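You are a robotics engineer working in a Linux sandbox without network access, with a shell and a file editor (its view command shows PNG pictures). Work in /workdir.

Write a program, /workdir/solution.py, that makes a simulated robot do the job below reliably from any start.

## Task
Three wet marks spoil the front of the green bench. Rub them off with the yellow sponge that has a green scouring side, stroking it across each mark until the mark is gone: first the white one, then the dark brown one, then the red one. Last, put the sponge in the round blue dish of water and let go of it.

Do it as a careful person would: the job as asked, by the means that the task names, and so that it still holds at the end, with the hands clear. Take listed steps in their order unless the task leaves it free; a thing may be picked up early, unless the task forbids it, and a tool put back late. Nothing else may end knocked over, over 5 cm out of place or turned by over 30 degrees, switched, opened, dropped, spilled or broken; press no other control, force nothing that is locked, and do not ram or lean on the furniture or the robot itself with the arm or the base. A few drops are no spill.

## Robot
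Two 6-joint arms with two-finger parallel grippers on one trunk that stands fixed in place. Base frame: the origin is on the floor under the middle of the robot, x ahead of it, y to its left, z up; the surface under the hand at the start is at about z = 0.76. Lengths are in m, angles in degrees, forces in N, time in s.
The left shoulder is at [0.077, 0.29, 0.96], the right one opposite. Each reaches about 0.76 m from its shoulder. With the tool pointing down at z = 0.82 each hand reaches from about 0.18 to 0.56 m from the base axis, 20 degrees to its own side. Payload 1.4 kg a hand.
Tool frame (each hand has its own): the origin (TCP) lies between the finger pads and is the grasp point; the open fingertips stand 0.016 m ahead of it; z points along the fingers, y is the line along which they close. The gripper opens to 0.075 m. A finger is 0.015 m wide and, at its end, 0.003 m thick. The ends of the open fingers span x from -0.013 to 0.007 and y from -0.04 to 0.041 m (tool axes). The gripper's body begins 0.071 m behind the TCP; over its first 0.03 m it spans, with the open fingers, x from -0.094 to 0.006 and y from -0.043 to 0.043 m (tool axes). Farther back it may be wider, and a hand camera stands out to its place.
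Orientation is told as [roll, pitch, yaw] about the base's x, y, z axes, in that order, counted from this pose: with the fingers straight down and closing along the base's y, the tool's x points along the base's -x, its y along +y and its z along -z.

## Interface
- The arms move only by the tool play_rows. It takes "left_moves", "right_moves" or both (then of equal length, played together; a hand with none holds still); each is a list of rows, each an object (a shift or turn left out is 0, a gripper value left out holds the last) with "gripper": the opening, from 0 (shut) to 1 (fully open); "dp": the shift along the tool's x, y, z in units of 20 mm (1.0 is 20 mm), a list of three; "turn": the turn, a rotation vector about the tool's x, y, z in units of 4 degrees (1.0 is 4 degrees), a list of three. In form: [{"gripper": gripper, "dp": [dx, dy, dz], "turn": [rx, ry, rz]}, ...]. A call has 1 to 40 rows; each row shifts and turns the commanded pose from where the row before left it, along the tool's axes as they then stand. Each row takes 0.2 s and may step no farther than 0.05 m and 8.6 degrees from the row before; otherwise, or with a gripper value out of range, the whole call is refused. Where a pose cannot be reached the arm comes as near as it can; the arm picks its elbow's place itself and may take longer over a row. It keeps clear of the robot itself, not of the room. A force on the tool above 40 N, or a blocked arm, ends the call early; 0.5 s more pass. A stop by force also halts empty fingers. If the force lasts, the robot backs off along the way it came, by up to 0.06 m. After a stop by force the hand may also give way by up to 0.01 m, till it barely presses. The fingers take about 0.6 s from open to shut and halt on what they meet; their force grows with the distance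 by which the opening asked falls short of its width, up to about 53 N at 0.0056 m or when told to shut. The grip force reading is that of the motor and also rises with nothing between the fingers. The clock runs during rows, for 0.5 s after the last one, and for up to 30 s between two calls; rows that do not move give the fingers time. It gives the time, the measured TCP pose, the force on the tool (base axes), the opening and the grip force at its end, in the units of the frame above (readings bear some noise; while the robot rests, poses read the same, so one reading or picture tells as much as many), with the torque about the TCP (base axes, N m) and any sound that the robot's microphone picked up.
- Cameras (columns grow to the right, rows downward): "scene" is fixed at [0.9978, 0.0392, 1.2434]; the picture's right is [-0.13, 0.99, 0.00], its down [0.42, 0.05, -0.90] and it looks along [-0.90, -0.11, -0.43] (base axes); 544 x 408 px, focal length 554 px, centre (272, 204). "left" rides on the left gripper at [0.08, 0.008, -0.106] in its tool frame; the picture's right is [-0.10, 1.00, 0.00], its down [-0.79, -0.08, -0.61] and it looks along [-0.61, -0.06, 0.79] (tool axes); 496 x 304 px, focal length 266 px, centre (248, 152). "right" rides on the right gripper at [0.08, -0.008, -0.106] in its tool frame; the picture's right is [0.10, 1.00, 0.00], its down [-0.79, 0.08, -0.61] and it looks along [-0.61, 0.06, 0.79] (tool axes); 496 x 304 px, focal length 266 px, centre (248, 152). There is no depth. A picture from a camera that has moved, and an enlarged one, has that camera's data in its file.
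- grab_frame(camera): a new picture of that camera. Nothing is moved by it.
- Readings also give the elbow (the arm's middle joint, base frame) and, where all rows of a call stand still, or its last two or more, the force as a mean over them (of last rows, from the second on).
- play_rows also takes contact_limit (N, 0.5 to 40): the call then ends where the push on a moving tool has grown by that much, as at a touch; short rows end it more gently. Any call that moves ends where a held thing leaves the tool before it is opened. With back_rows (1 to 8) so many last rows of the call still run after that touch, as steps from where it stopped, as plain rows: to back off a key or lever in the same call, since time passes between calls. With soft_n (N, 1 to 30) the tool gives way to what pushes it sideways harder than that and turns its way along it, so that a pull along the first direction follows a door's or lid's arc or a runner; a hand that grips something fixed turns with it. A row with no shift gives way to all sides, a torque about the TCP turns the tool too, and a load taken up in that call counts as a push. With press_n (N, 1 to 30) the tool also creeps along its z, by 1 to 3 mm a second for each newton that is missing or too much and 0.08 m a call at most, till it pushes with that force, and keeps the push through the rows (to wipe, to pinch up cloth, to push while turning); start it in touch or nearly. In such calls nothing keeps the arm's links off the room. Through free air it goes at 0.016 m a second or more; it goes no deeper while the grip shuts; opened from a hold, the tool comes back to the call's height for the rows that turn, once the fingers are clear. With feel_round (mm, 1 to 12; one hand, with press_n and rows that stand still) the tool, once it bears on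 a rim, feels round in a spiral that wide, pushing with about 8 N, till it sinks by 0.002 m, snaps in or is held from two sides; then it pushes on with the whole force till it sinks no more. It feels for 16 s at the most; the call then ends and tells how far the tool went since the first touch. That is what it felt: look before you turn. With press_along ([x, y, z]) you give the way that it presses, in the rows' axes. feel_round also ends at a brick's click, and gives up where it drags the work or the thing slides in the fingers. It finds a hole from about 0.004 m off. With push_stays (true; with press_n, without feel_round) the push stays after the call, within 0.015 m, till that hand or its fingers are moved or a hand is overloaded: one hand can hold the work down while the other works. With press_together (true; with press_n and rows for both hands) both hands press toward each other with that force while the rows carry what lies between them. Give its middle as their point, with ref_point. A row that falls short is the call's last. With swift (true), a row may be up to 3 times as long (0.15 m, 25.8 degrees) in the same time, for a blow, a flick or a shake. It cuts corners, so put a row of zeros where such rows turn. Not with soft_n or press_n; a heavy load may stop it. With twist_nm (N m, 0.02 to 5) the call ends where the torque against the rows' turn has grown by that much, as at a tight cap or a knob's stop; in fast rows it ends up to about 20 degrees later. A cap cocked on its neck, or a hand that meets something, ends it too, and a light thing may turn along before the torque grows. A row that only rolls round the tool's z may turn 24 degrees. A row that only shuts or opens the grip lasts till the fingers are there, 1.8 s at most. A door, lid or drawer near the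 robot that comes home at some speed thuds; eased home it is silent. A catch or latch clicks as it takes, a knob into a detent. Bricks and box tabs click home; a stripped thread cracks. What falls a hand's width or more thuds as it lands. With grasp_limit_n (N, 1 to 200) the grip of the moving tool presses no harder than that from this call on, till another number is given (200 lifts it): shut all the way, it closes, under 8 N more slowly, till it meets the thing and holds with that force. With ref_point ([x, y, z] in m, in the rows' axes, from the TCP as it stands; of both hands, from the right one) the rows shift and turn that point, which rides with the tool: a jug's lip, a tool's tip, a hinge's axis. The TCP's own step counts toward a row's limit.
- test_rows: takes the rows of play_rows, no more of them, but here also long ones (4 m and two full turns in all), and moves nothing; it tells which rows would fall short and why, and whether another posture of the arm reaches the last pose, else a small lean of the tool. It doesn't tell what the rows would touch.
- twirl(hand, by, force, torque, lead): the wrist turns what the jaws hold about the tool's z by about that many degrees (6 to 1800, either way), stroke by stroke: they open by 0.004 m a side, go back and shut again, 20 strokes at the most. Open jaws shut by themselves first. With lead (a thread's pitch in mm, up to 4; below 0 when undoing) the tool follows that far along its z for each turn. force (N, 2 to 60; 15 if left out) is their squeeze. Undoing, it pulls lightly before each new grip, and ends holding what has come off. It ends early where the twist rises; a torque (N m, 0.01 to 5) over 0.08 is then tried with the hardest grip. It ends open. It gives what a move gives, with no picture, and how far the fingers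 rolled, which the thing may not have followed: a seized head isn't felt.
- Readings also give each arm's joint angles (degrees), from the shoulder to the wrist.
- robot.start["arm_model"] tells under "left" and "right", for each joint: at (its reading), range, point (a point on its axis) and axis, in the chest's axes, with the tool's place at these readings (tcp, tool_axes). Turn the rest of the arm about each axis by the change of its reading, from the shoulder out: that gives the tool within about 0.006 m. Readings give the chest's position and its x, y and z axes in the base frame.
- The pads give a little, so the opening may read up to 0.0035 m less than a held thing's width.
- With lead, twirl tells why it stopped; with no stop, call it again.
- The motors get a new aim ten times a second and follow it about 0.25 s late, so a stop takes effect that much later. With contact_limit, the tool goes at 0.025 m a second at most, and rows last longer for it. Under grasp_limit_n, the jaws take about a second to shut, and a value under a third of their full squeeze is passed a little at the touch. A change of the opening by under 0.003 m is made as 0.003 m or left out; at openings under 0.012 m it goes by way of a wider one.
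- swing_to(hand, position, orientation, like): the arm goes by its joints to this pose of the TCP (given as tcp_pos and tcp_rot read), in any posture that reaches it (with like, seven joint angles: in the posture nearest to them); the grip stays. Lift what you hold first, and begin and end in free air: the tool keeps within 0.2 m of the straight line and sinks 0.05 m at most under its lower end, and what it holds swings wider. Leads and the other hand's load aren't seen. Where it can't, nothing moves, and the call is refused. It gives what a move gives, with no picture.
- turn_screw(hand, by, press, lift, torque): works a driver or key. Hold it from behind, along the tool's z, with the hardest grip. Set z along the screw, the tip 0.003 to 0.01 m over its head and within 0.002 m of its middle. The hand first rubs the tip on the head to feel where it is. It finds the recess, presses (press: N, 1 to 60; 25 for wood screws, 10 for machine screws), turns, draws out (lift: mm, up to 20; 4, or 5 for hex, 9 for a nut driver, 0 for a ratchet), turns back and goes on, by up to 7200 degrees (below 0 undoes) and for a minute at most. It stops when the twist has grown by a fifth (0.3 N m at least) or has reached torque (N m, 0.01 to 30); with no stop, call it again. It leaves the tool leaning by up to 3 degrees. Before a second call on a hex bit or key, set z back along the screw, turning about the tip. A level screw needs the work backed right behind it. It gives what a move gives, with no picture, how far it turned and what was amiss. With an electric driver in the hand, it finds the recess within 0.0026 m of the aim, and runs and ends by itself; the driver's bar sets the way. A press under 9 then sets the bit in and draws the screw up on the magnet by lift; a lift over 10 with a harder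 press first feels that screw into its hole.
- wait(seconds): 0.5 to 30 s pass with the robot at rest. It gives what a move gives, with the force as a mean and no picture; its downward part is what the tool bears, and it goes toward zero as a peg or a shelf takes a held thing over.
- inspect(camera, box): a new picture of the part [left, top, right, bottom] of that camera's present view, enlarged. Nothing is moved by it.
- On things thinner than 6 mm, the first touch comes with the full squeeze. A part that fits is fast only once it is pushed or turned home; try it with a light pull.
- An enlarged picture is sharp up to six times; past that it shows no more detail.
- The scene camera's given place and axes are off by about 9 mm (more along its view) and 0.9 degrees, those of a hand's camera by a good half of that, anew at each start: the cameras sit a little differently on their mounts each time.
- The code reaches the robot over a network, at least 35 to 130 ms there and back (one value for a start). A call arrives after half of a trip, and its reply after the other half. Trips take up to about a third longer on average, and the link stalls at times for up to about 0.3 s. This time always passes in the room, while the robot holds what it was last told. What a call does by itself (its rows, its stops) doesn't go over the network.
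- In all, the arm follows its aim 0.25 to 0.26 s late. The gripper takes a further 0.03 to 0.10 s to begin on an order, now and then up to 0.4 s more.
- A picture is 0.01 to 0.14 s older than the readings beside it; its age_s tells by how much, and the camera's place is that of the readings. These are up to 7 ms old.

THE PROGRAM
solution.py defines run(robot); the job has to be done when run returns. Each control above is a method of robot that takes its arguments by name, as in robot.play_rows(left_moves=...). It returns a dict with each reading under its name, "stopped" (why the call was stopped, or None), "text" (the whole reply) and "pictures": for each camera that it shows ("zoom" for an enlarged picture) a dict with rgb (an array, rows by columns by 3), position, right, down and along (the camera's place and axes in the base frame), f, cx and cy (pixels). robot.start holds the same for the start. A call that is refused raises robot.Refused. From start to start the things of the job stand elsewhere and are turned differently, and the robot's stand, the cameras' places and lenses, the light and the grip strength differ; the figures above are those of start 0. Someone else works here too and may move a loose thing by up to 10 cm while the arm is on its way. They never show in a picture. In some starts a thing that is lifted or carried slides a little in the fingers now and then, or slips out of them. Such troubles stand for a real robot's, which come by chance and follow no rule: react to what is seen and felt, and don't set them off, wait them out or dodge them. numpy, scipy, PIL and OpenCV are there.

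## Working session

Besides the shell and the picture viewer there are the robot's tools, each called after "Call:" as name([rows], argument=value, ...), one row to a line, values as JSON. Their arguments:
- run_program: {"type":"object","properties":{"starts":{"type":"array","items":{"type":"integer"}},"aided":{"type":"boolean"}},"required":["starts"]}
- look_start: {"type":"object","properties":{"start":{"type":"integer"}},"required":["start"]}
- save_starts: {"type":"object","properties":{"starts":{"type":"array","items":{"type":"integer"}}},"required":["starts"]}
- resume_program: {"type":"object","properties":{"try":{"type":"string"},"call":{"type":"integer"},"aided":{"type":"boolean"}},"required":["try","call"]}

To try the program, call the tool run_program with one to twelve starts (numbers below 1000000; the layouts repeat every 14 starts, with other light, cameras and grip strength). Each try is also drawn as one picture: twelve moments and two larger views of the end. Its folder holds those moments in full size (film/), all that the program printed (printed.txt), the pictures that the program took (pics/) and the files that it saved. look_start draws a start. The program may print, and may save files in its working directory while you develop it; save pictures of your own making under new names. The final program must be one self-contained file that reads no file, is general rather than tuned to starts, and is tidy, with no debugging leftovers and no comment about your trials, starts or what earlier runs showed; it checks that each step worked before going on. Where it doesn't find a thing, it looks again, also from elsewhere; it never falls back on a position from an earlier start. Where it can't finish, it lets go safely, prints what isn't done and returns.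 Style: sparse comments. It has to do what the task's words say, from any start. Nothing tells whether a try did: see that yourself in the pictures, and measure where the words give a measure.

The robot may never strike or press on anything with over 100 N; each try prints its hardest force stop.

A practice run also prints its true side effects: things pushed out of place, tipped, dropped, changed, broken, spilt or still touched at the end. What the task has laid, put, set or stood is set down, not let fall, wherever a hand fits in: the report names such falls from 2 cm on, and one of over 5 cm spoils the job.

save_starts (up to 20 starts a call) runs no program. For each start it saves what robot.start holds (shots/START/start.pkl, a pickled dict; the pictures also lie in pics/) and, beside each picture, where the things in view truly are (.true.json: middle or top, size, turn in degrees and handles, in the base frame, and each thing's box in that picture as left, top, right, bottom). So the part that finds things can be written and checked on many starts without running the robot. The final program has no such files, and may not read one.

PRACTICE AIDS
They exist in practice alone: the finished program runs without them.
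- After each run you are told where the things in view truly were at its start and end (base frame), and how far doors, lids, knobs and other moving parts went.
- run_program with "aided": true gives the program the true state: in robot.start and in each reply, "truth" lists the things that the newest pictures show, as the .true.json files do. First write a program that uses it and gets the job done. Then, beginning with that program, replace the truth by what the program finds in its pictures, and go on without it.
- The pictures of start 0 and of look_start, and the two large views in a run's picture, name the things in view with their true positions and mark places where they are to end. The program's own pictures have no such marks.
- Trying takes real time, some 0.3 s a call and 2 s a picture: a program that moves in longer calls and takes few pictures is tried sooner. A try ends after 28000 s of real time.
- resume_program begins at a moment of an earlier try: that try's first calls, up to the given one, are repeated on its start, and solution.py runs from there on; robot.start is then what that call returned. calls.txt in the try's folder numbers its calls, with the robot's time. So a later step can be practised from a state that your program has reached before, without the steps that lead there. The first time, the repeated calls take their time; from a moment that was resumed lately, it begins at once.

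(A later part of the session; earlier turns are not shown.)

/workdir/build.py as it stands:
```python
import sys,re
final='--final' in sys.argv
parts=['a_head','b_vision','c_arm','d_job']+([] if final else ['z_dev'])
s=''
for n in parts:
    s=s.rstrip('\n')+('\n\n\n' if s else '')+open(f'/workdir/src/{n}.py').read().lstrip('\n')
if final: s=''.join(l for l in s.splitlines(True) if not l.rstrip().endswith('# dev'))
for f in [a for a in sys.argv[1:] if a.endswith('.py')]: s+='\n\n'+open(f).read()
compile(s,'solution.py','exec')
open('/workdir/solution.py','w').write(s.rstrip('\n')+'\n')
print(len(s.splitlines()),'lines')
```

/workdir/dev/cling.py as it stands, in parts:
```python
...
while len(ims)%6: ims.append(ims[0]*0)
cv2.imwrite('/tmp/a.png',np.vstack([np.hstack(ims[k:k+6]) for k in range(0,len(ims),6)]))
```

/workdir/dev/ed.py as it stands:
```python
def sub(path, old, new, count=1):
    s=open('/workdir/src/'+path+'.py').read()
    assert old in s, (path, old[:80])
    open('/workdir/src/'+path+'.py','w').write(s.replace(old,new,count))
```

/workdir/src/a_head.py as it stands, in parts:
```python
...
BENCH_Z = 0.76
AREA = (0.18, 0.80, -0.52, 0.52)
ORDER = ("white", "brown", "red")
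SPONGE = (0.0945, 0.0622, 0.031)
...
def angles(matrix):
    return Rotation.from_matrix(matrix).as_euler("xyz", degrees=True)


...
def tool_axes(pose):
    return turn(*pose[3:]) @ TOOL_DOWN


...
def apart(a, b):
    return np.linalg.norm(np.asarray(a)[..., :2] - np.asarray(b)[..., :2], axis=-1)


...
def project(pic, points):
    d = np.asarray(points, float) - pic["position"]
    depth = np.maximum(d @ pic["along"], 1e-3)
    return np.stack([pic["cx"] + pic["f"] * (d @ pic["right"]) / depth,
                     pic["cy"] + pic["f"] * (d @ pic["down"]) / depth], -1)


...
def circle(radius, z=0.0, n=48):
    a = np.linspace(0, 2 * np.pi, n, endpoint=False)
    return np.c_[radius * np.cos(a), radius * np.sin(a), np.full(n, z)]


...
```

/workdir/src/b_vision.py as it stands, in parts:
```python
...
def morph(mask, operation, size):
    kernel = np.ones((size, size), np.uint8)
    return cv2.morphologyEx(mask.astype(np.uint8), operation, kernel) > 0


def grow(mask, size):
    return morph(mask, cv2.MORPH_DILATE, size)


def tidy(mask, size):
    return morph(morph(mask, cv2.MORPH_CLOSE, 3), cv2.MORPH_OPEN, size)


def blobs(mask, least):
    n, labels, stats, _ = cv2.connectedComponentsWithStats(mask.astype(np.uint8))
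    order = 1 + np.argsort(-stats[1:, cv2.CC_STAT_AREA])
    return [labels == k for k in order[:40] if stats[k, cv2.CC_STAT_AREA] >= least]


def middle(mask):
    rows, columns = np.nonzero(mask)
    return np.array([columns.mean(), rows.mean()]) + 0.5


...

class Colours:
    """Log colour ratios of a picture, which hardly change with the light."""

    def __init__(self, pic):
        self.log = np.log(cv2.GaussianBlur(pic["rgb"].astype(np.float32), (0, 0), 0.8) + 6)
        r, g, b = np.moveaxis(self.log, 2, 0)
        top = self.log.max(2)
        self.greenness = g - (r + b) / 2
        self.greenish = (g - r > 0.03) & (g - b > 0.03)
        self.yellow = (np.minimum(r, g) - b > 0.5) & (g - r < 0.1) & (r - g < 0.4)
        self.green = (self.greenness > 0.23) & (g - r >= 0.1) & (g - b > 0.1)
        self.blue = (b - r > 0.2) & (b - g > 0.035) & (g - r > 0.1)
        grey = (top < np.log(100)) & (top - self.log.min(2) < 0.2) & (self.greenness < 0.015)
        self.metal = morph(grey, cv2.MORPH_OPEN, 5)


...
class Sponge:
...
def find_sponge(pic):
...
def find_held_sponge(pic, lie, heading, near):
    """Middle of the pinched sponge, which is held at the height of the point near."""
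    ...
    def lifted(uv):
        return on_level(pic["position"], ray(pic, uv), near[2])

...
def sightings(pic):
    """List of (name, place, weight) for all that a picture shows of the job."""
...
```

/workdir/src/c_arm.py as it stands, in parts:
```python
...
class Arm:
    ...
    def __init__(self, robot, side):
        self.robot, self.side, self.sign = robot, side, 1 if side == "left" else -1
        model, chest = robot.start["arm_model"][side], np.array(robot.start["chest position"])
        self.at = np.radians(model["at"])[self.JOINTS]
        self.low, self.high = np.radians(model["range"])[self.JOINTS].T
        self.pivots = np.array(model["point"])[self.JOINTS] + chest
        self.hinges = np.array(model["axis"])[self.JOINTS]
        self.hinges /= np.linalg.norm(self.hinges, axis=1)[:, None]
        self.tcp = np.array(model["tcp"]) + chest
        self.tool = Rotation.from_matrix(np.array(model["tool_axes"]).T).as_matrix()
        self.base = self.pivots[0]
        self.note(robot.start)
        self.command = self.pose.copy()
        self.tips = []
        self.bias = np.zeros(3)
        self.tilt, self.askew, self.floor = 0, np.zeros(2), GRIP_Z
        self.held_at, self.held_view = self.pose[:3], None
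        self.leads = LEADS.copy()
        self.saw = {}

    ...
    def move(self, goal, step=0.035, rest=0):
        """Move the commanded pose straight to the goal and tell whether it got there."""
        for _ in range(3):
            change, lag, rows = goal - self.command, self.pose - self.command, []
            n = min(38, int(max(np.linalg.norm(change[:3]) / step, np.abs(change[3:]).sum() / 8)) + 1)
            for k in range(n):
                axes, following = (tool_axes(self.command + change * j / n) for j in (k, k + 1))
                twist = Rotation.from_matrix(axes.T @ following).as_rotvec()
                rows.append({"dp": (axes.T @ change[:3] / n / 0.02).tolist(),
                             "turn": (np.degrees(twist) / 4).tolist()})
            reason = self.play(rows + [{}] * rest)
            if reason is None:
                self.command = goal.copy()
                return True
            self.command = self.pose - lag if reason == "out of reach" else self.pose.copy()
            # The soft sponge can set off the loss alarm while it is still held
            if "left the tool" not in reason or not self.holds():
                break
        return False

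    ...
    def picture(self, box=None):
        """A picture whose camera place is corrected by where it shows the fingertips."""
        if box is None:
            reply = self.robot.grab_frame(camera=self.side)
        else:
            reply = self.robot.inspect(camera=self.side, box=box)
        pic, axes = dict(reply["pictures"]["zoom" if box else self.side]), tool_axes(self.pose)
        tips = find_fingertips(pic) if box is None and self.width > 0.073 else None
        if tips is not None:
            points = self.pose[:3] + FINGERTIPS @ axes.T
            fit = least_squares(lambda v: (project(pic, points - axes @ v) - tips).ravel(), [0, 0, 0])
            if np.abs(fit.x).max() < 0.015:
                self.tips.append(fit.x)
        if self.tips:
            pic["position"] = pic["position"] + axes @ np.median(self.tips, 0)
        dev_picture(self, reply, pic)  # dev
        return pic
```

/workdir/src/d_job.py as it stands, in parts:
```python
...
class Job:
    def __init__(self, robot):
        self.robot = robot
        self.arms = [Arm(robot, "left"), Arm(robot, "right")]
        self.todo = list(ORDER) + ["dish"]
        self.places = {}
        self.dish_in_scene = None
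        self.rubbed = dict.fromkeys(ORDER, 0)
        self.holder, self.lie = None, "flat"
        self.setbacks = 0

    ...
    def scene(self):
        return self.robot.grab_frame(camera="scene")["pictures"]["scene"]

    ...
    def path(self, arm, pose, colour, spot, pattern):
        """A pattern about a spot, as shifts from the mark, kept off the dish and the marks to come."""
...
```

View /tmp/b.png

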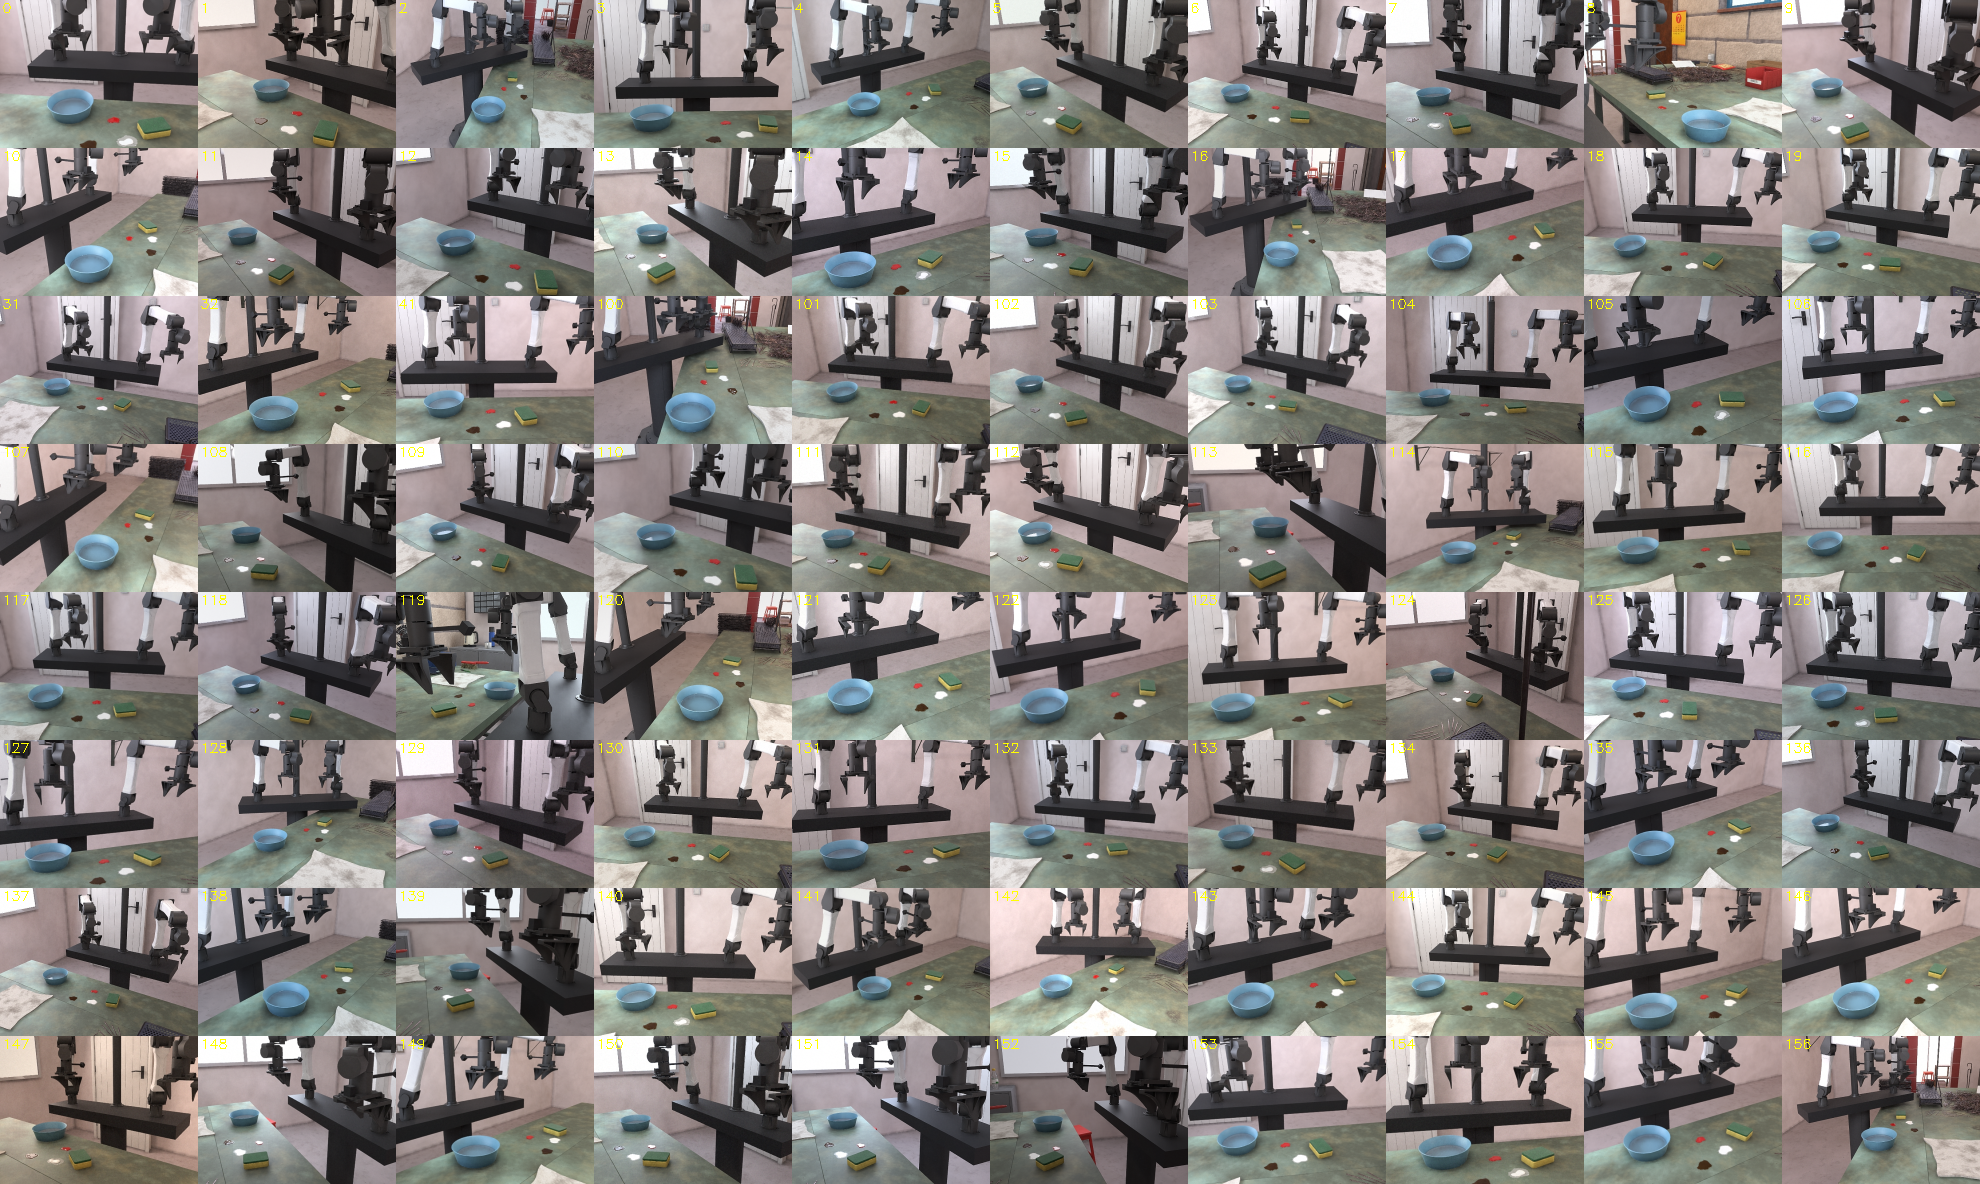

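```bash
cd /workdir && cat > /tmp/t.py <<'E'
import sys,pickle,cv2,numpy as np,os
sys.path.insert(0,'/workdir'); import solution as S
def bench_colour(pic):
    x,y=np.meshgrid(np.arange(.36,.64,.005),np.arange(-.35,.35,.005))
    u,v=S.project(pic,np.c_[x.ravel(),y.ravel(),np.full(x.size,.76)]).T
    H,W=pic['rgb'].shape[:2]; ok=(u>=0)&(u<W)&(v>=0)&(v<H)
    if ok.sum()<500: return None
    log=np.log(cv2.blur(pic['rgb'],(5,5))[v[ok].astype(int),u[ok].astype(int)]+1.0)
    log=log[log[:,1]>np.percentile(log[:,1],70)-0.45]
    hue=log-log[:,1:2]
    mid=np.median(hue,0)
    for _ in range(3):
        near=np.abs(hue-mid).max(1)<0.12
        mid=np.median(hue[near],0)
    return np.r_[mid[0],mid[2],np.median(log[near,1]),near.sum()]
for d in ['024_start32','024_start31','024_start41','024_start26','020_start2']:
    L=pickle.load(open(f'runs/{d}/log.pkl','rb'))['pics']
    for side in ('left','right'):
        a=[(n,bench_colour(p)) for n,t,p,pose,tr in L if t==side and p['f']<300]
        print(d,side,' | '.join('%d: %.2f %.2f %.2f %d'%(n,*b) for n,b in a[:9] if b is not None))
        b=np.array([b for n,b in a if b is not None]); print('     all',np.median(b,0),b.std(0))
E
python /tmp/t.py
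```

```text
024_start32 left 2: 0.17 -0.25 4.88 5655 | 4: 0.15 -0.24 4.92 4862 | 14: 0.16 -0.24 4.93 2947 | 16: 0.16 -0.23 4.96 3718 | 21: 0.17 -0.24 4.90 2616 | 23: 0.16 -0.23 4.94 3862 | 28: 0.16 -0.24 4.93 2689 | 30: 0.16 -0.23 5.06 3822 | 35: 0.16 -0.24 4.93 2653
     all [   0.1631   -0.236     4.9345 3699.5   ] [  0.0026   0.0052   0.0479 709.4717]
024_start32 right 6: -0.02 -0.14 4.92 5631 | 8: -0.01 -0.15 4.86 5134
     all [  -0.0163   -0.1482    4.8899 5382.5   ] [  0.005    0.0046   0.0301 248.5   ]
024_start31 left 2: -0.03 -0.10 5.00 5146 | 4: -0.04 -0.10 4.92 4877 | 14: -0.02 -0.10 4.96 3982 | 16: -0.03 -0.10 4.93 5554 | 18: -0.02 -0.09 5.04 5146 | 20: -0.02 -0.09 4.96 4407 | 23: -0.02 -0.09 4.96 3812 | 25: -0.02 -0.09 4.98 3127 | 28: -0.02 -0.09 5.08 3533
     all [  -0.0283   -0.092     4.9663 3672.5   ] [   0.0159    0.045     0.0885 1369.1199]
024_start31 right 6: -0.07 -0.07 5.00 5301 | 8: -0.07 -0.07 5.00 5232 | 33: -0.06 -0.08 4.89 3555 | 35: -0.05 -0.08 4.88 3310 | 130: -0.06 -0.08 4.86 3375 | 175: -0.06 -0.08 4.89 4102 | 177: -0.06 -0.08 4.91 3944 | 221: -0.07 -0.07 5.02 4538 | 223: -0.07 -0.07 4.91 4120
     all [  -0.0607   -0.0761    4.9127 4023.    ] [  0.0061   0.0073   0.0553 677.3512]
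024_start41 left 2: -0.03 -0.10 4.98 5365 | 4: -0.04 -0.10 5.05 5124 | 14: -0.03 -0.10 4.98 4676 | 16: -0.02 -0.10 4.91 3598 | 18: -0.02 -0.10 4.88 3387 | 20: -0.01 -0.10 4.85 2815 | 23: -0.01 -0.10 4.94 2311 | 25: 0.00 -0.10 4.93 2000 | 27: 0.00 -0.10 4.91 1540
     all [  -0.0324   -0.0989    4.9628 2438.    ] [   0.0556    0.0528    0.0742 1201.6779]
024_start41 right 6: -0.03 -0.09 4.90 5718 | 8: -0.02 -0.09 4.91 5456 | 36: -0.01 -0.10 4.95 3569 | 53: -0.02 -0.10 4.85 3719 | 70: -0.02 -0.10 4.88 3647 | 87: -0.01 -0.11 4.83 3650 | 169: -0.01 -0.10 4.94 4736 | 215: -0.02 -0.10 4.91 3890 | 283: -0.04 -0.08 5.00 3374
     all [  -0.0163   -0.1001    4.9053 3719.    ] [  0.0094   0.0082   0.0497 829.0005]
024_start26 left 2: -0.03 -0.10 4.98 5402 | 4: -0.04 -0.10 4.98 4787 | 14: -0.02 -0.11 5.00 2552 | 16: 0.00 -0.10 4.93 1769 | 18: 0.00 -0.11 4.90 1721 | 20: 0.00 -0.11 4.91 1805 | 23: 0.01 -0.10 4.95 1702 | 26: 0.01 -0.11 4.91 1321 | 28: 0.00 -0.10 4.84 944
     all [  -0.0194   -0.1013    4.9558 1745.    ] [   0.0245    0.0064    0.051  1233.1055]
024_start26 right 6: -0.06 -0.10 4.87 5264 | 8: -0.05 -0.11 4.88 4819 | 37: -0.02 -0.13 4.79 2782 | 119: -0.02 -0.12 4.79 3973 | 184: -0.04 -0.12 4.77 3485 | 269: -0.04 -0.11 4.93 3754 | 271: -0.06 -0.11 4.84 3790 | 273: -0.06 -0.11 4.76 3148 | 275: -0.06 -0.10 4.85 2430
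     all [  -0.0608   -0.1062    4.8202 2965.    ] [   0.0163    0.0082    0.0555 1201.3632]
020_start2 left 2: -0.04 -0.10 5.01 4993 | 4: -0.05 -0.08 5.08 4069 | 13: -0.04 -0.09 5.14 4520 | 15: -0.04 -0.06 5.08 4686 | 17: -0.03 -0.06 5.08 4236 | 19: -0.04 -0.07 5.19 3998 | 22: -0.04 -0.08 5.11 3668 | 24: -0.04 -0.08 5.09 3421 | 27: -0.03 -0.07 5.15 3126
     all [  -0.0417   -0.0843    5.0752 3894.    ] [   0.0226    0.0467    0.0598 1288.8356]
020_start2 right 6: 0.02 -0.15 5.05 5457 | 8: 0.02 -0.15 5.14 5190 | 32: 0.02 -0.16 5.02 3806 | 97: 0.02 -0.16 4.94 4226 | 140: 0.01 -0.15 5.03 4236 | 270: 0.02 -0.15 5.07 4291 | 272: 0.02 -0.14 5.09 4847 | 274: 0.02 -0.14 4.96 4115 | 277: 0.02 -0.14 5.09 3552
     all [   0.0192   -0.1436    5.0689 3806.    ] [   0.0071    0.0088    0.0505 1367.6114]
```

```bash
cd /workdir && python - <<'E'
import sys; sys.path.insert(0,'dev')
from ed import sub
sub('a_head','''ORDER = (''','''BENCH_RGB = np.array([133.0, 139.0, 127.0])
ORDER = (''')
sub('b_vision','''class Colours:''','''class Balance:
    """Takes out a camera's colour cast, going by the bench in its first pictures."""

    def __init__(self):
        self.samples = []

    def learn(self, pic):
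        x, y = np.mgrid[0.36:0.64:0.005, -0.35:0.35:0.005].reshape(2, -1)
        uv = project(pic, np.c_[x, y, np.full(x.size, BENCH_Z)])
        u, v = uv[((uv >= 0) & (uv < pic["rgb"].shape[1::-1])).all(1)].astype(int).T
        if len(u) > 500:
            log = np.log(cv2.blur(pic["rgb"], (5, 5))[v, u] + 1.0)
            log = log[log[:, 1] > np.percentile(log[:, 1], 70) - 0.45]
            hue = log - log[:, 1:2]
            usual = np.argsort(np.abs(hue - np.median(hue, 0)).max(1))[:2 * len(hue) // 3]
            self.samples.append(np.median(hue[usual], 0) + np.median(log[usual, 1]))

    def __call__(self, pic):
        if len(self.samples) < 2:
            self.learn(pic)
        gain = BENCH_RGB / np.exp(np.mean(self.samples, 0)) if self.samples else np.ones(3)
        return {**pic, "rgb": np.minimum(pic["rgb"] * gain, 255 * min(1, *gain)).astype(np.uint8)}


class Colours:''')
sub('c_arm','''        self.tips = []
''','''        self.tips, self.balance = [], Balance()
''')
sub('c_arm','''pic, axes = dict(reply["pictures"]["zoom" if box else self.side]), tool_axes(self.pose)''','''pic, axes = self.balance(reply["pictures"]["zoom" if box else self.side]), tool_axes(self.pose)''')
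sub('c_arm','n = min(38,','n = min(36,')
sub('d_job','''        self.dish_in_scene = None
''','''        self.balance, self.dish_in_scene = Balance(), None
''')
sub('d_job','''        return self.robot.grab_frame(camera="scene")["pictures"]["scene"]''','''        return self.balance(self.robot.grab_frame(camera="scene")["pictures"]["scene"])''')
E
python build.py; cat > dev/load.py <<'E'
import sys,pickle,numpy as np
sys.path.insert(0,'/workdir'); import solution as S
S.dev=lambda *a:None
def pics(d):
    L=pickle.load(open(f'/workdir/runs/{d}/log.pkl','rb'))['pics']; B={'left':S.Balance(),'right':S.Balance()}
    return [(n,t,B[t.split()[0]](p),pose,tr) for n,t,p,pose,tr in L]
E
cat > /tmp/t.py <<'E'
import sys; sys.path.insert(0,'dev')
from load import *
import cv2, matplotlib; matplotlib.use('Agg'); import matplotlib.pyplot as plt
ds=['024_start32','024_start31','024_start41','024_start26','024_start36','024_start38','020_start2','020_start20','020_start21','020_start23','020_start25']
fig,ax=plt.subplots(3,4,figsize=(20,12))
for d,a in zip(ds,ax.ravel()):
    V=[]
    for n,t,p,pose,tr in pics(d)[:70]:
        c=S.Colours(p); r,g,b=np.moveaxis(c.log,2,0)
        m=S.morph(np.minimum(r,g)-b>0.4,cv2.MORPH_ERODE,5)
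        V.append(np.c_[(r-g)[m],g[m]])
    V=np.concatenate(V); a.hist2d(V[:,0],V[:,1],bins=[np.linspace(-.2,.8,80),np.linspace(3,5.6,80)],norm=matplotlib.colors.LogNorm()); a.set_title(d); a.grid()
plt.tight_layout(); plt.savefig('/tmp/a.png',dpi=80)
E
python /tmp/t.py
```

```text
1366 linesTraceback (most recent call last):
  File "/tmp/t.py", line 3, in <module>
    import cv2, matplotlib; matplotlib.use('Agg'); import matplotlib.pyplot as plt
    ^^^^^^^^^^^^^^^^^^^^^^
ModuleNotFoundError: No module named 'matplotlib'
```

View /tmp/a.png

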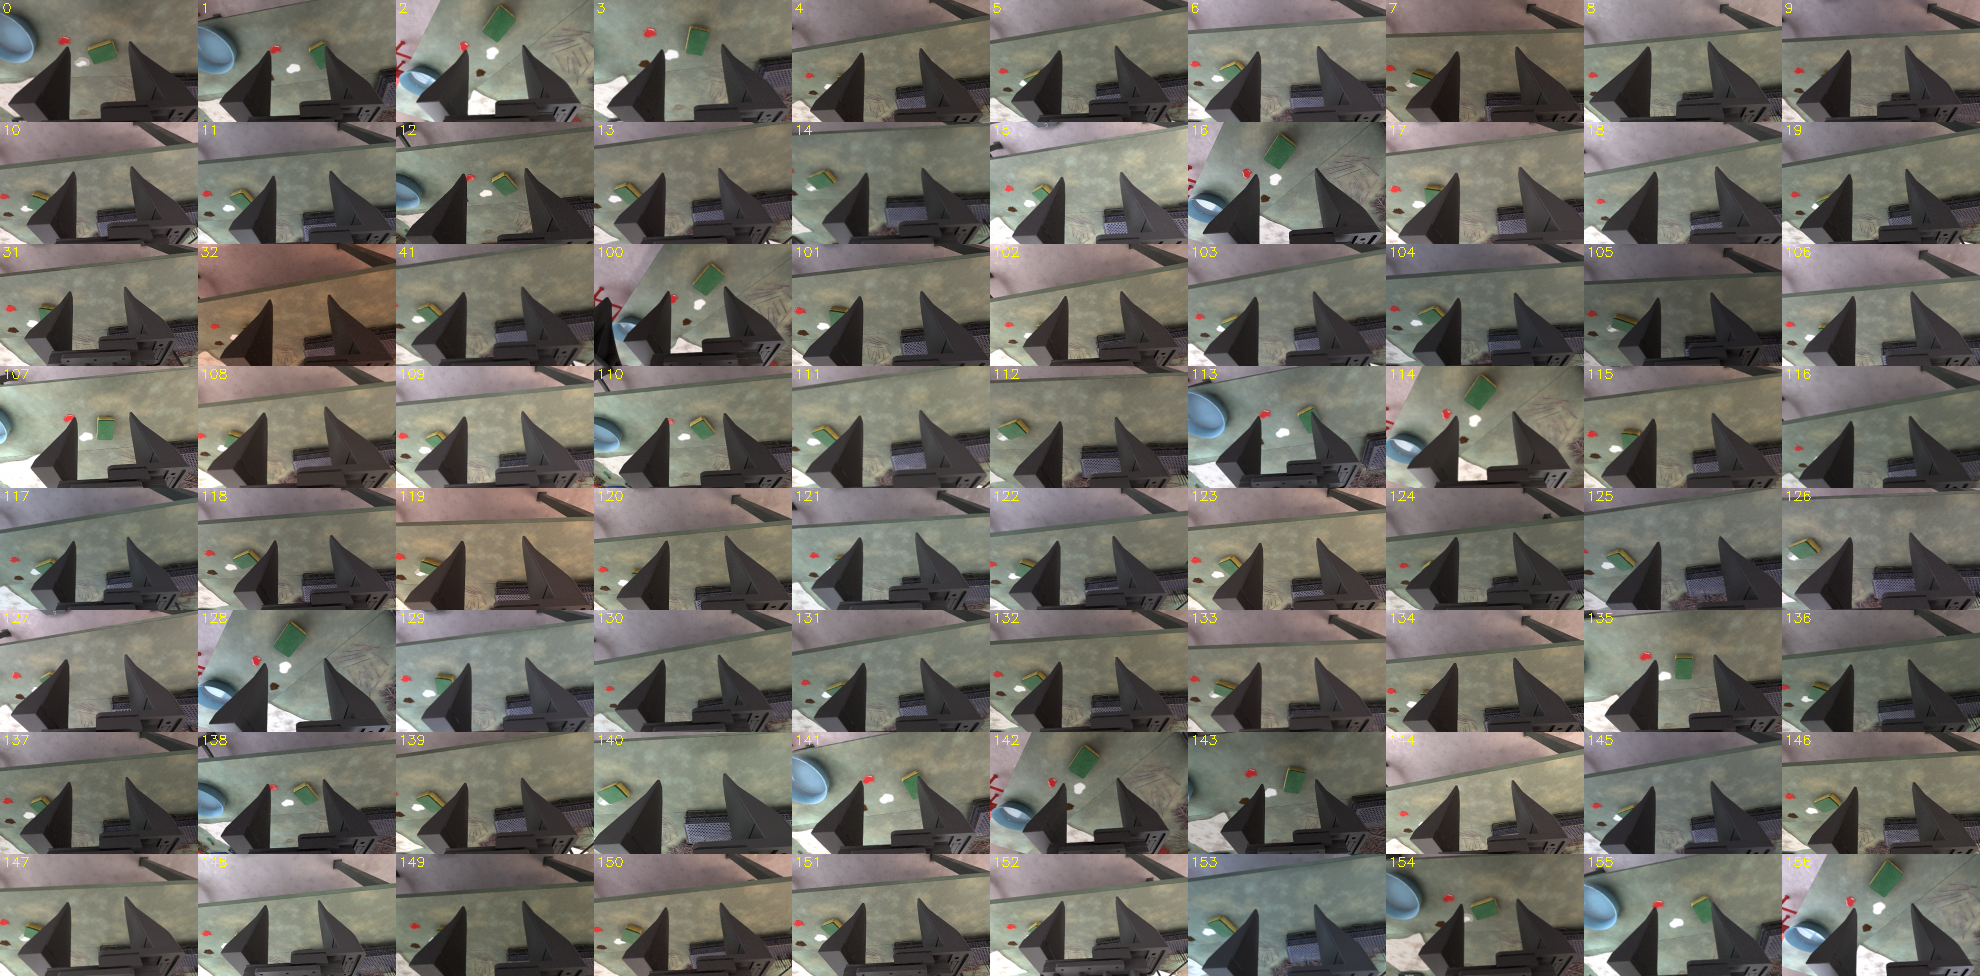

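```bash
cd /workdir && cat > /tmp/t.py <<'E'
import sys; sys.path.insert(0,'dev')
from load import *
import cv2
ds=['024_start32','024_start31','024_start41','024_start26','024_start36','024_start38','020_start2','020_start20','020_start21','020_start23','020_start25','020_start26']
ims=[]
for d in ds:
    V=[]
    for n,t,p,pose,tr in pics(d)[:70]:
        c=S.Colours(p); r,g,b=np.moveaxis(c.log,2,0)
        m=S.morph(np.minimum(r,g)-b>0.4,cv2.MORPH_ERODE,5)
        V.append(np.c_[(r-g)[m],g[m]])
    V=np.concatenate(V); H=np.histogram2d(V[:,1],V[:,0],bins=[np.linspace(3,5.6,66),np.linspace(-.2,.8,101)])[0][::-1]
    im=cv2.applyColorMap((np.log1p(H)/np.log1p(H.max())*255).astype(np.uint8),cv2.COLORMAP_INFERNO); im=cv2.resize(im,(300,195),interpolation=cv2.INTER_NEAREST)
    for x in (0,.2,.4,.6): cv2.line(im,(int((x+.2)*300),0),(int((x+.2)*300),195),(90,90,90))
    for y in (4,4.5,5): cv2.line(im,(0,int((5.6-y)*75)),(300,int((5.6-y)*75)),(90,90,90))
    cv2.putText(im,d,(150,14),0,.45,(0,255,255),1); ims.append(im)
cv2.imwrite('/tmp/c.png',np.vstack([np.hstack(ims[k:k+4]) for k in (0,4,8)]))
E
python /tmp/t.py
```

```text
(no output)
```

View /tmp/c.png

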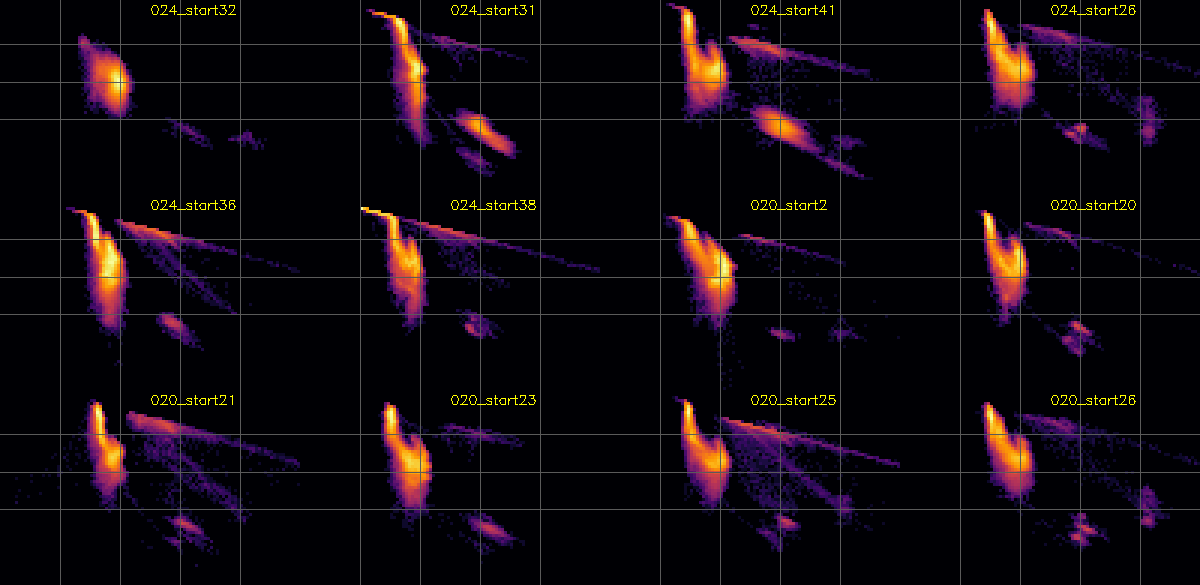

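```bash
cd /workdir && python - <<'E'
import sys; sys.path.insert(0,'dev')
from ed import sub
sub('b_vision','(r - g < 0.4)','(r - g < 0.29)')
sub('b_vision','''    parts = [b for b in blobs(tidy(c.yellow, 3), 60) if apart(lifted(middle(b)), near) < 0.13]
''','''    parts = [b for b in blobs(tidy(c.yellow, 3), 60)
             if apart(lifted(middle(b)), near) < 0.13 and (grow(b, 9) & c.green).any()]
''')
E
python build.py; cat > dev/ev_scene.py <<'E'
import sys,os,json; sys.path.insert(0,'dev')
from load import *
from collections import Counter
C=Counter(); E={'sponge':[],'dish':[]}
for s in sorted(map(int,os.listdir('shots'))):
    P=pickle.load(open(f'shots/{s}/start.pkl','rb'))['pictures']; T=json.load(open(f'shots/{s}/pics/000_scene.true.json'))
    T=T if isinstance(T,list) else T.get('things',T)
    tr={('dish' if 'dish' in x['name'] else x['name']):np.array(x['centre']) for x in T}
    for bal in (0,1):
        p=S.Balance()(P['scene']) if bal else P['scene']
        f=S.sightings(p); names=[n for n,_,_ in f]
        for n in set(names): C[bal,n]+=1
        C[bal,'extra']+=len(names)-len(set(names))
        if bal:
            for n,q,w in f:
                if n in tr: E[n].append(S.apart(q,tr[n]))
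            miss={'white','brown','red','sponge','dish'}-set(names)
            if miss: print(s,miss,end='; ')
print(); print(sorted(C.items())); print({k:np.percentile(v,[50,90,100]) for k,v in E.items()})
E
python dev/ev_scene.py
cat > /tmp/t.py <<'E'
import sys; sys.path.insert(0,'dev')
from load import *
import re
for d in ['024_start32','024_start31','024_start41','024_start26','024_start36','024_start38','020_start2','020_start21']:
    P=pics(d)
    print(d,[sorted(n[0] for n,_,_ in S.sightings(p)) for n,t,p,pose,tr in P[:4]])
    for n,t,p,pose,tr in P[4:7]:
        f=S.find_sponge(p); s=[x for x in tr if x['name']=='sponge']
        print('   ',n,t,f and (f.lie,np.round(f.place[:2]-s[0]['centre'][:2],3),round(f.match,2),round(f.cost,2),np.round(S.angles(f.axes))))
    D={n:p for n,t,p,pose,tr in P}; T={n:tr for n,t,p,pose,tr in P}; out=[]; yaw=0
    for l in open(f'runs/{d}/log.txt'):
        if ' touch ' in l: yaw=float(re.search(r'\[([^\]]*)\] err',l[12:]).group(1).split()[5]); tn=int(l.split()[0][1:])
        if 'held fit' in l and int(l.split()[0][1:])==(tn+1 if yaw else -1):
            n=tn+1; near=np.array(re.findall(r'\[([^\]]*)\]',l)[2].split(),float)
            q=S.find_held_sponge(D[n],'flat',yaw,near); s=[x for x in T[n] if x['name']=='sponge'][0]
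            out.append(None if q is None else int(S.apart(q,s['centre'])*1000))
    print('   held',out)
E
python /tmp/t.py
```

```text
1367 lines
1 {'brown'}; 5 {'red', 'brown'}; 7 {'brown'}; 9 {'red', 'brown'}; 11 {'red', 'brown'}; 13 {'red', 'brown'}; 15 {'brown'}; 100 {'sponge'}; 102 {'brown'}; 108 {'red', 'brown'}; 111 {'brown'}; 113 {'red'}; 124 {'red', 'brown'}; 129 {'brown'}; 139 {'red'}; 147 {'brown'}; 148 {'red'}; 150 {'red', 'brown'}; 151 {'red'}; 152 {'red'}; 
[((0, 'brown'), 64), ((0, 'dish'), 80), ((0, 'extra'), 2), ((0, 'red'), 67), ((0, 'sponge'), 80), ((0, 'white'), 78), ((1, 'brown'), 66), ((1, 'dish'), 80), ((1, 'extra'), 10), ((1, 'red'), 68), ((1, 'sponge'), 79), ((1, 'white'), 80)]
{'sponge': array([0.0212, 0.0447, 0.0846]), 'dish': array([0.0235, 0.0499, 0.173 ])}
024_start32 [['b', 'd', 'r', 's', 'w'], ['b', 'd', 'r', 's', 'w'], ['b', 'd', 'r', 's', 'w'], ['b', 'r', 's', 'w']]
    14 left ('flat', array([0.003, 0.002]), 0.96, 0.49, array([ -0.,   1., -27.]))
    16 left ('flat', array([ 0.006, -0.001]), 0.97, 0.32, array([ -4.,   1., -29.]))
    21 left ('flat', array([ 0.003, -0.002]), 0.97, 0.49, array([  1.,  -2., 152.]))
   held []
024_start31 [['b', 'd', 'r', 's', 'w', 'w'], ['b', 'd', 'w', 'w'], ['d', 'r', 's', 'w'], ['b', 'r', 's', 'w']]
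    14 left ('flat', array([ 0.002, -0.004]), 0.98, 0.19, array([  1.,  -2., 162.]))
    16 left ('flat', array([ 0.007, -0.005]), 0.98, 0.22, array([ -1.,   1., -19.]))
    18 left ('flat', array([ 0.005, -0.004]), 0.97, 0.25, array([ -1.,   1., -19.]))
   held [48, 47, 47, 48, 48, 47, 47, 42, 42, 46, 47, 47]
024_start41 [['b', 'd', 'r', 's', 'w'], ['b', 'd', 'r', 'w'], ['b', 'd', 'r', 's', 'w'], ['b', 'r', 's', 'w']]
    14 left ('flat', array([-0.015,  0.01 ]), 0.97, 0.63, array([ 1.,  4., 16.]))
    16 left ('flat', array([-0.017,  0.007]), 0.98, 0.37, array([ 2.,  3., 15.]))
    18 left ('flat', array([-0.015,  0.009]), 0.97, 0.33, array([ 2.,  4., 16.]))
   held [4, 5, 4, 3, 3, 4, 4, 8, 8, 6, 5, 4]
024_start26 [['b', 'd', 'r', 's', 'w', 'w'], ['b', 'd', 'r', 'w'], ['b', 'd', 'r', 's', 'w'], ['b', 'd', 'r', 's', 'w']]
    14 left ('flat', array([-0.019,  0.005]), 0.96, 0.68, array([ 2.,  4., 30.]))
    16 left ('flat', array([-0.027, -0.004]), 0.97, 0.35, array([ 3.,  4., 30.]))
    18 left ('flat', array([-0.021, -0.001]), 0.97, 0.37, array([ 4.,  4., 31.]))
   held [29, 31, 28, 28, 27, 27, 27, 25, 26, 27]
024_start36 [['d', 's', 'w'], ['b', 'd', 'r', 's', 'w'], ['b', 'd', 'r', 's', 'w'], ['b', 'd', 'r', 's', 'w']]
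    14 left ('flat', array([ 0.014, -0.014]), 0.97, 0.27, array([  3.,   1., 168.]))
    16 left ('flat', array([ 0.03 , -0.019]), 0.97, 0.23, array([  2.,   2., 167.]))
    18 left ('flat', array([ 0.038, -0.02 ]), 0.97, 0.27, array([  2.,   2., 167.]))
   held [16, 14, 13, 16, 16, 58, 59, 58, 43, 44, 45]
024_start38 [['d', 'r', 's', 'w', 'w'], ['b', 'd', 'r', 's', 'w', 'w'], ['b', 'd', 'r', 's'], ['b', 'r', 's', 'w']]
    14 left ('flat', array([-0.01 ,  0.006]), 0.96, 0.57, array([ -2.,  -3., 142.]))
    16 left ('flat', array([-0.015,  0.01 ]), 0.97, 0.28, array([  2.,  -3., 139.]))
    18 left ('flat', array([-0.014,  0.009]), 0.98, 0.25, array([  2.,  -3., 139.]))
   held [48, 49, 43, 46, 52, 21, 22, 18, 19, 19]
020_start2 [['b', 'd', 'r', 's', 'w'], ['b', 'd', 'r'], ['d', 'r', 's', 'w'], ['b', 'd', 'r', 's', 'w']]
    13 left ('flat', array([0.002, 0.   ]), 0.96, 0.39, array([ -2.,  -4., 138.]))
    15 left ('flat', array([0.003, 0.001]), 0.97, 0.39, array([ -2.,  -2., 138.]))
    17 left ('flat', array([ 0.   , -0.001]), 0.97, 0.43, array([ -2.,  -2., 138.]))
   held [6, 3, 7, 9, 10, 1, 2, 2, 2]
020_start21 [['d', 'r', 's', 'w'], ['b', 'd', 'r', 's', 'w'], ['b', 'd', 'r', 's', 'w'], ['b', 'r', 's', 'w']]
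    14 left ('flat', array([ 0.014, -0.009]), 0.97, 0.57, array([-1., -1., 57.]))
    16 left ('flat', array([-0.005, -0.015]), 0.97, 0.23, array([-1.,  3., 57.]))
    19 left ('flat', array([-0.004, -0.016]), 0.97, 0.28, array([-1.,  3., 57.]))
   held [11, 11, 12, 12, 9, 10, 13, 18, 12, 9, 13, 9, 9, 9, 8, 8]
```

```bash
cd /workdir && cat > /tmp/t.py <<'E'
import sys,os,json; sys.path.insert(0,'dev')
from load import *
import cv2
ims=[]
def show(p,tag):
    f=S.sightings(p); im=p['rgb'][...,::-1].copy()
    for n,q,w in f:
        u=S.project(p,q).astype(int); cv2.circle(im,tuple(u.tolist()),12,(255,0,255),1); cv2.putText(im,n[0],(int(u[0])+12,int(u[1])),0,.5,(0,255,255),1)
    cv2.putText(im,tag,(3,14),0,.5,(0,255,255),1); ims.append(im[-304:,:496] if im.shape[0]>304 else im)
    if im.shape[0]>304: cv2.putText(ims[-1],tag,(3,14),0,.5,(0,255,255),1)
for s in sorted(map(int,os.listdir('shots'))):
    P=pickle.load(open(f'shots/{s}/start.pkl','rb'))['pictures']; T=json.load(open(f'shots/{s}/pics/000_scene.true.json'))
    T=T if isinstance(T,list) else T.get('things',T)
    tr={('dish' if 'dish' in x['name'] else x['name']):np.array(x['centre']) for x in T}
    p=S.Balance()(P['scene']); f=S.sightings(p); names=[n for n,_,_ in f]
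    if len(names)>len(set(names)) or any(n in tr and S.apart(q,tr[n])>0.08 for n,q,w in f): show(p,str(s))
for d,ks in (('024_start31',(0,1)),('024_start38',(0,1)),('024_start26',(0,)),('024_start36',(0,))):
    P=pics(d)
    for k in ks: show(P[k][2],d)
while len(ims)%4: ims.append(ims[0]*0)
cv2.imwrite('/tmp/a.png',np.vstack([np.hstack(ims[k:k+4]) for k in range(0,len(ims),4)]))
E
python /tmp/t.py
```

```text
(no output)
```

View /tmp/a.png

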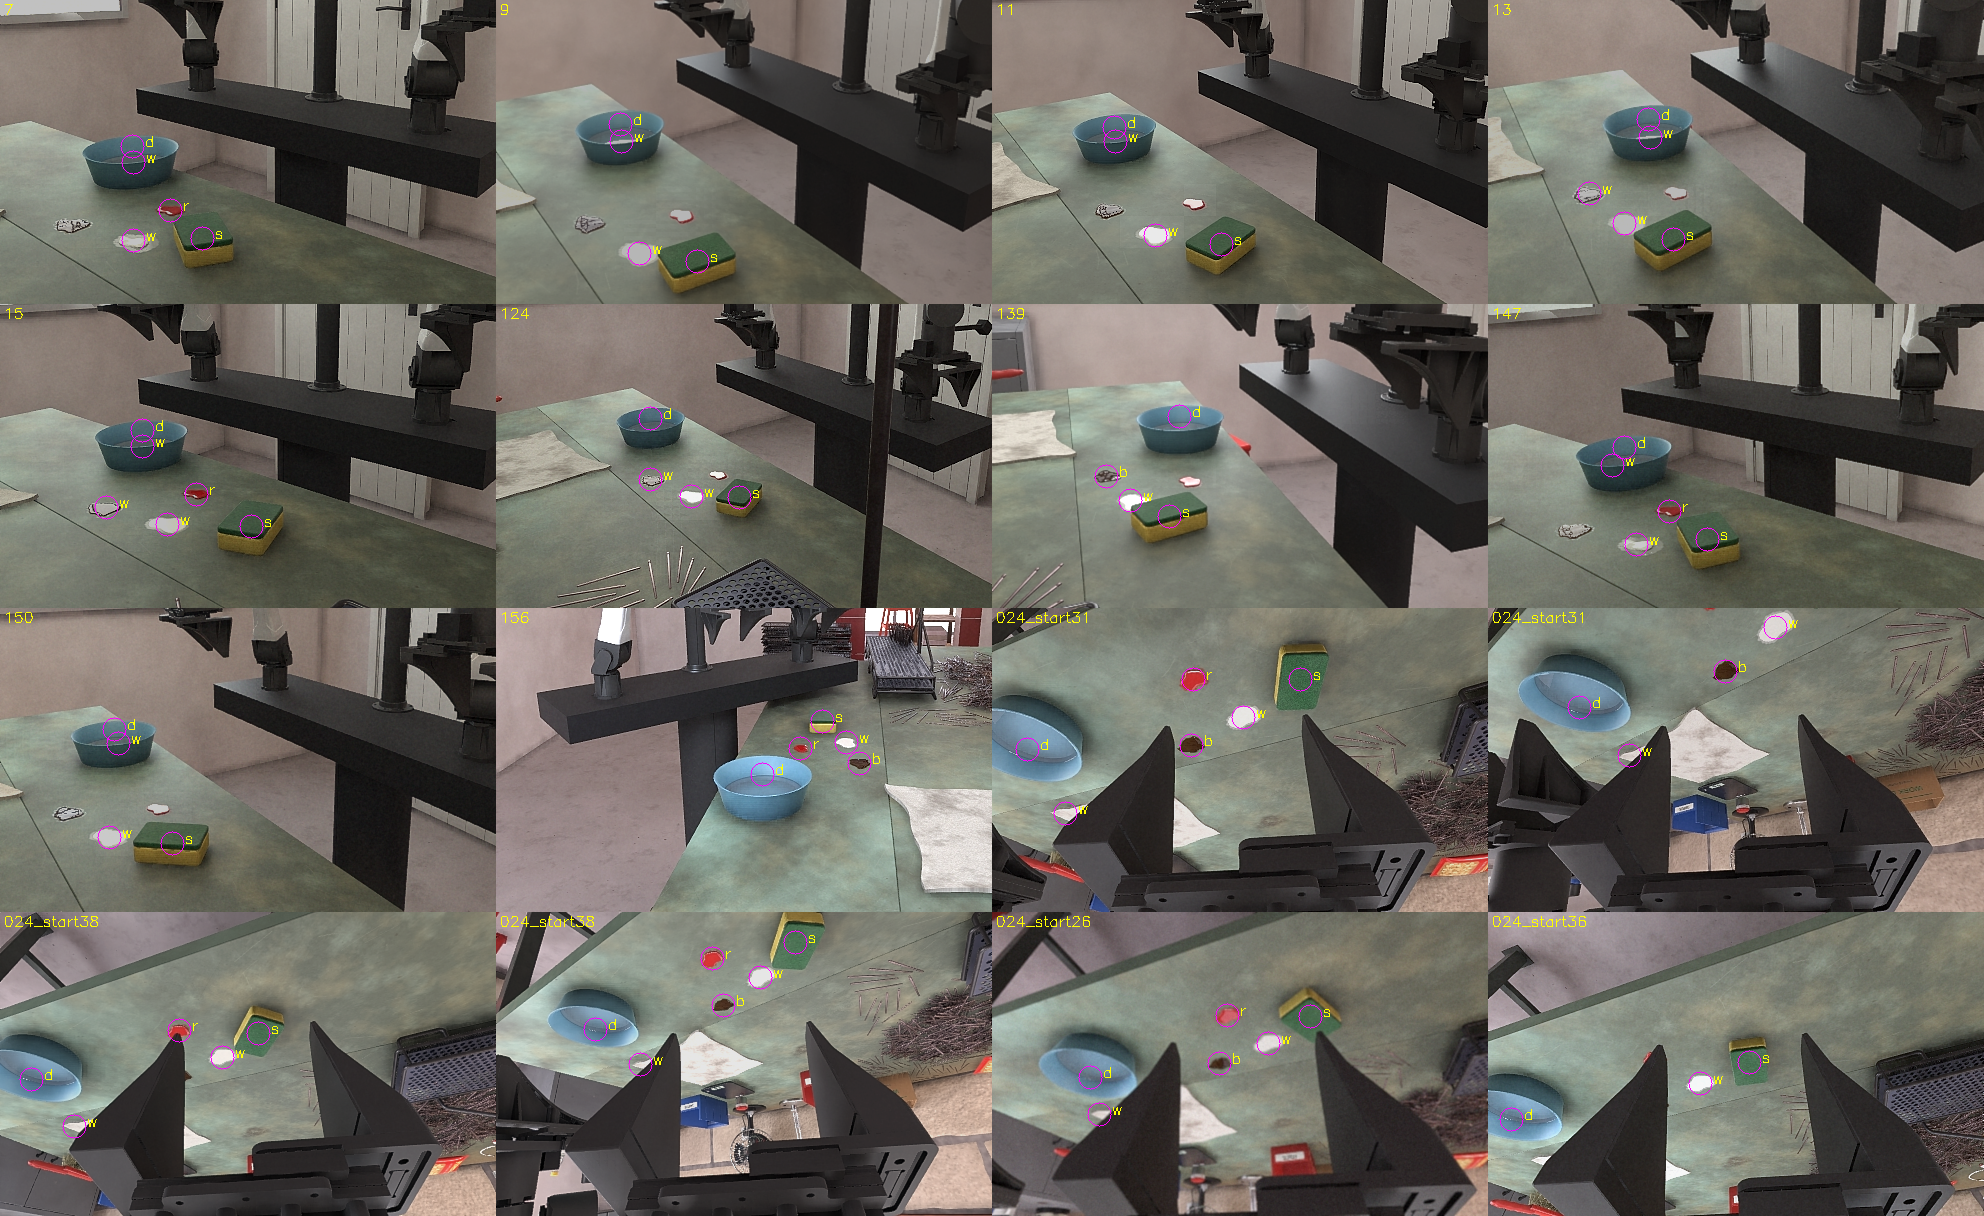

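```bash
cd /workdir && cat > /tmp/t.py <<'E'
import sys,os,json; sys.path.insert(0,'dev')
from load import *
import cv2
for s,uv in ((7,(130,178)),(139,(188,140)),(147,(135,178)),(150,(115,152)),(124,(155,135))):
    P=pickle.load(open(f'shots/{s}/start.pkl','rb'))['pictures']
    p=S.Balance()(P['scene']); c=S.Colours(p); L=c.log[104+uv[1]-3:104+uv[1]+3,uv[0]-12:uv[0]+12].reshape(-1,3)
    print(s,'b-r',np.percentile(L[:,2]-L[:,0],[5,50,95]).round(2),'b-g',np.percentile(L[:,2]-L[:,1],[5,50,95]).round(2),'g',L[:,1].mean().round(2))
E
python /tmp/t.py; python - <<'E'
import sys; sys.path.insert(0,'/workdir/dev')
from ed import sub
sub('b_vision','self.blue = (b - r > 0.2) & (b - g > 0.035) & (g - r > 0.1)','self.blue = (b - r > 0.2) & (b - g > 0.035 - 0.5 * (b - r - 0.2).clip(0, 0.15)) & (g - r > 0.1)')
E
cd /workdir; python build.py; python dev/ev_scene.py
```

```text
7 b-r [0.31 0.34 0.37] b-g [0.01 0.03 0.04] g 4.09
139 b-r [0.35 0.36 0.38] b-g [0.03 0.04 0.05] g 4.27
147 b-r [0.3  0.35 0.37] b-g [-0.01  0.02  0.04] g 4.04
150 b-r [0.28 0.31 0.34] b-g [-0.01  0.01  0.03] g 4.13
124 b-r [0.34 0.38 0.4 ] b-g [0.03 0.05 0.07] g 4.14
1367 lines
1 {'brown'}; 5 {'brown', 'red'}; 7 {'brown'}; 9 {'brown', 'red'}; 11 {'brown', 'red'}; 13 {'brown', 'red'}; 15 {'brown'}; 100 {'sponge'}; 102 {'brown'}; 108 {'brown', 'red'}; 111 {'brown'}; 113 {'red'}; 124 {'brown', 'red'}; 129 {'brown'}; 139 {'red'}; 147 {'brown'}; 148 {'red'}; 150 {'brown', 'red'}; 151 {'red'}; 152 {'red'}; 
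[((0, 'brown'), 64), ((0, 'dish'), 80), ((0, 'extra'), 2), ((0, 'red'), 67), ((0, 'sponge'), 80), ((0, 'white'), 78), ((1, 'brown'), 66), ((1, 'dish'), 80), ((1, 'extra'), 3), ((1, 'red'), 68), ((1, 'sponge'), 79), ((1, 'white'), 80)]
{'sponge': array([0.0212, 0.0447, 0.0846]), 'dish': array([0.0222, 0.0487, 0.1693])}
```

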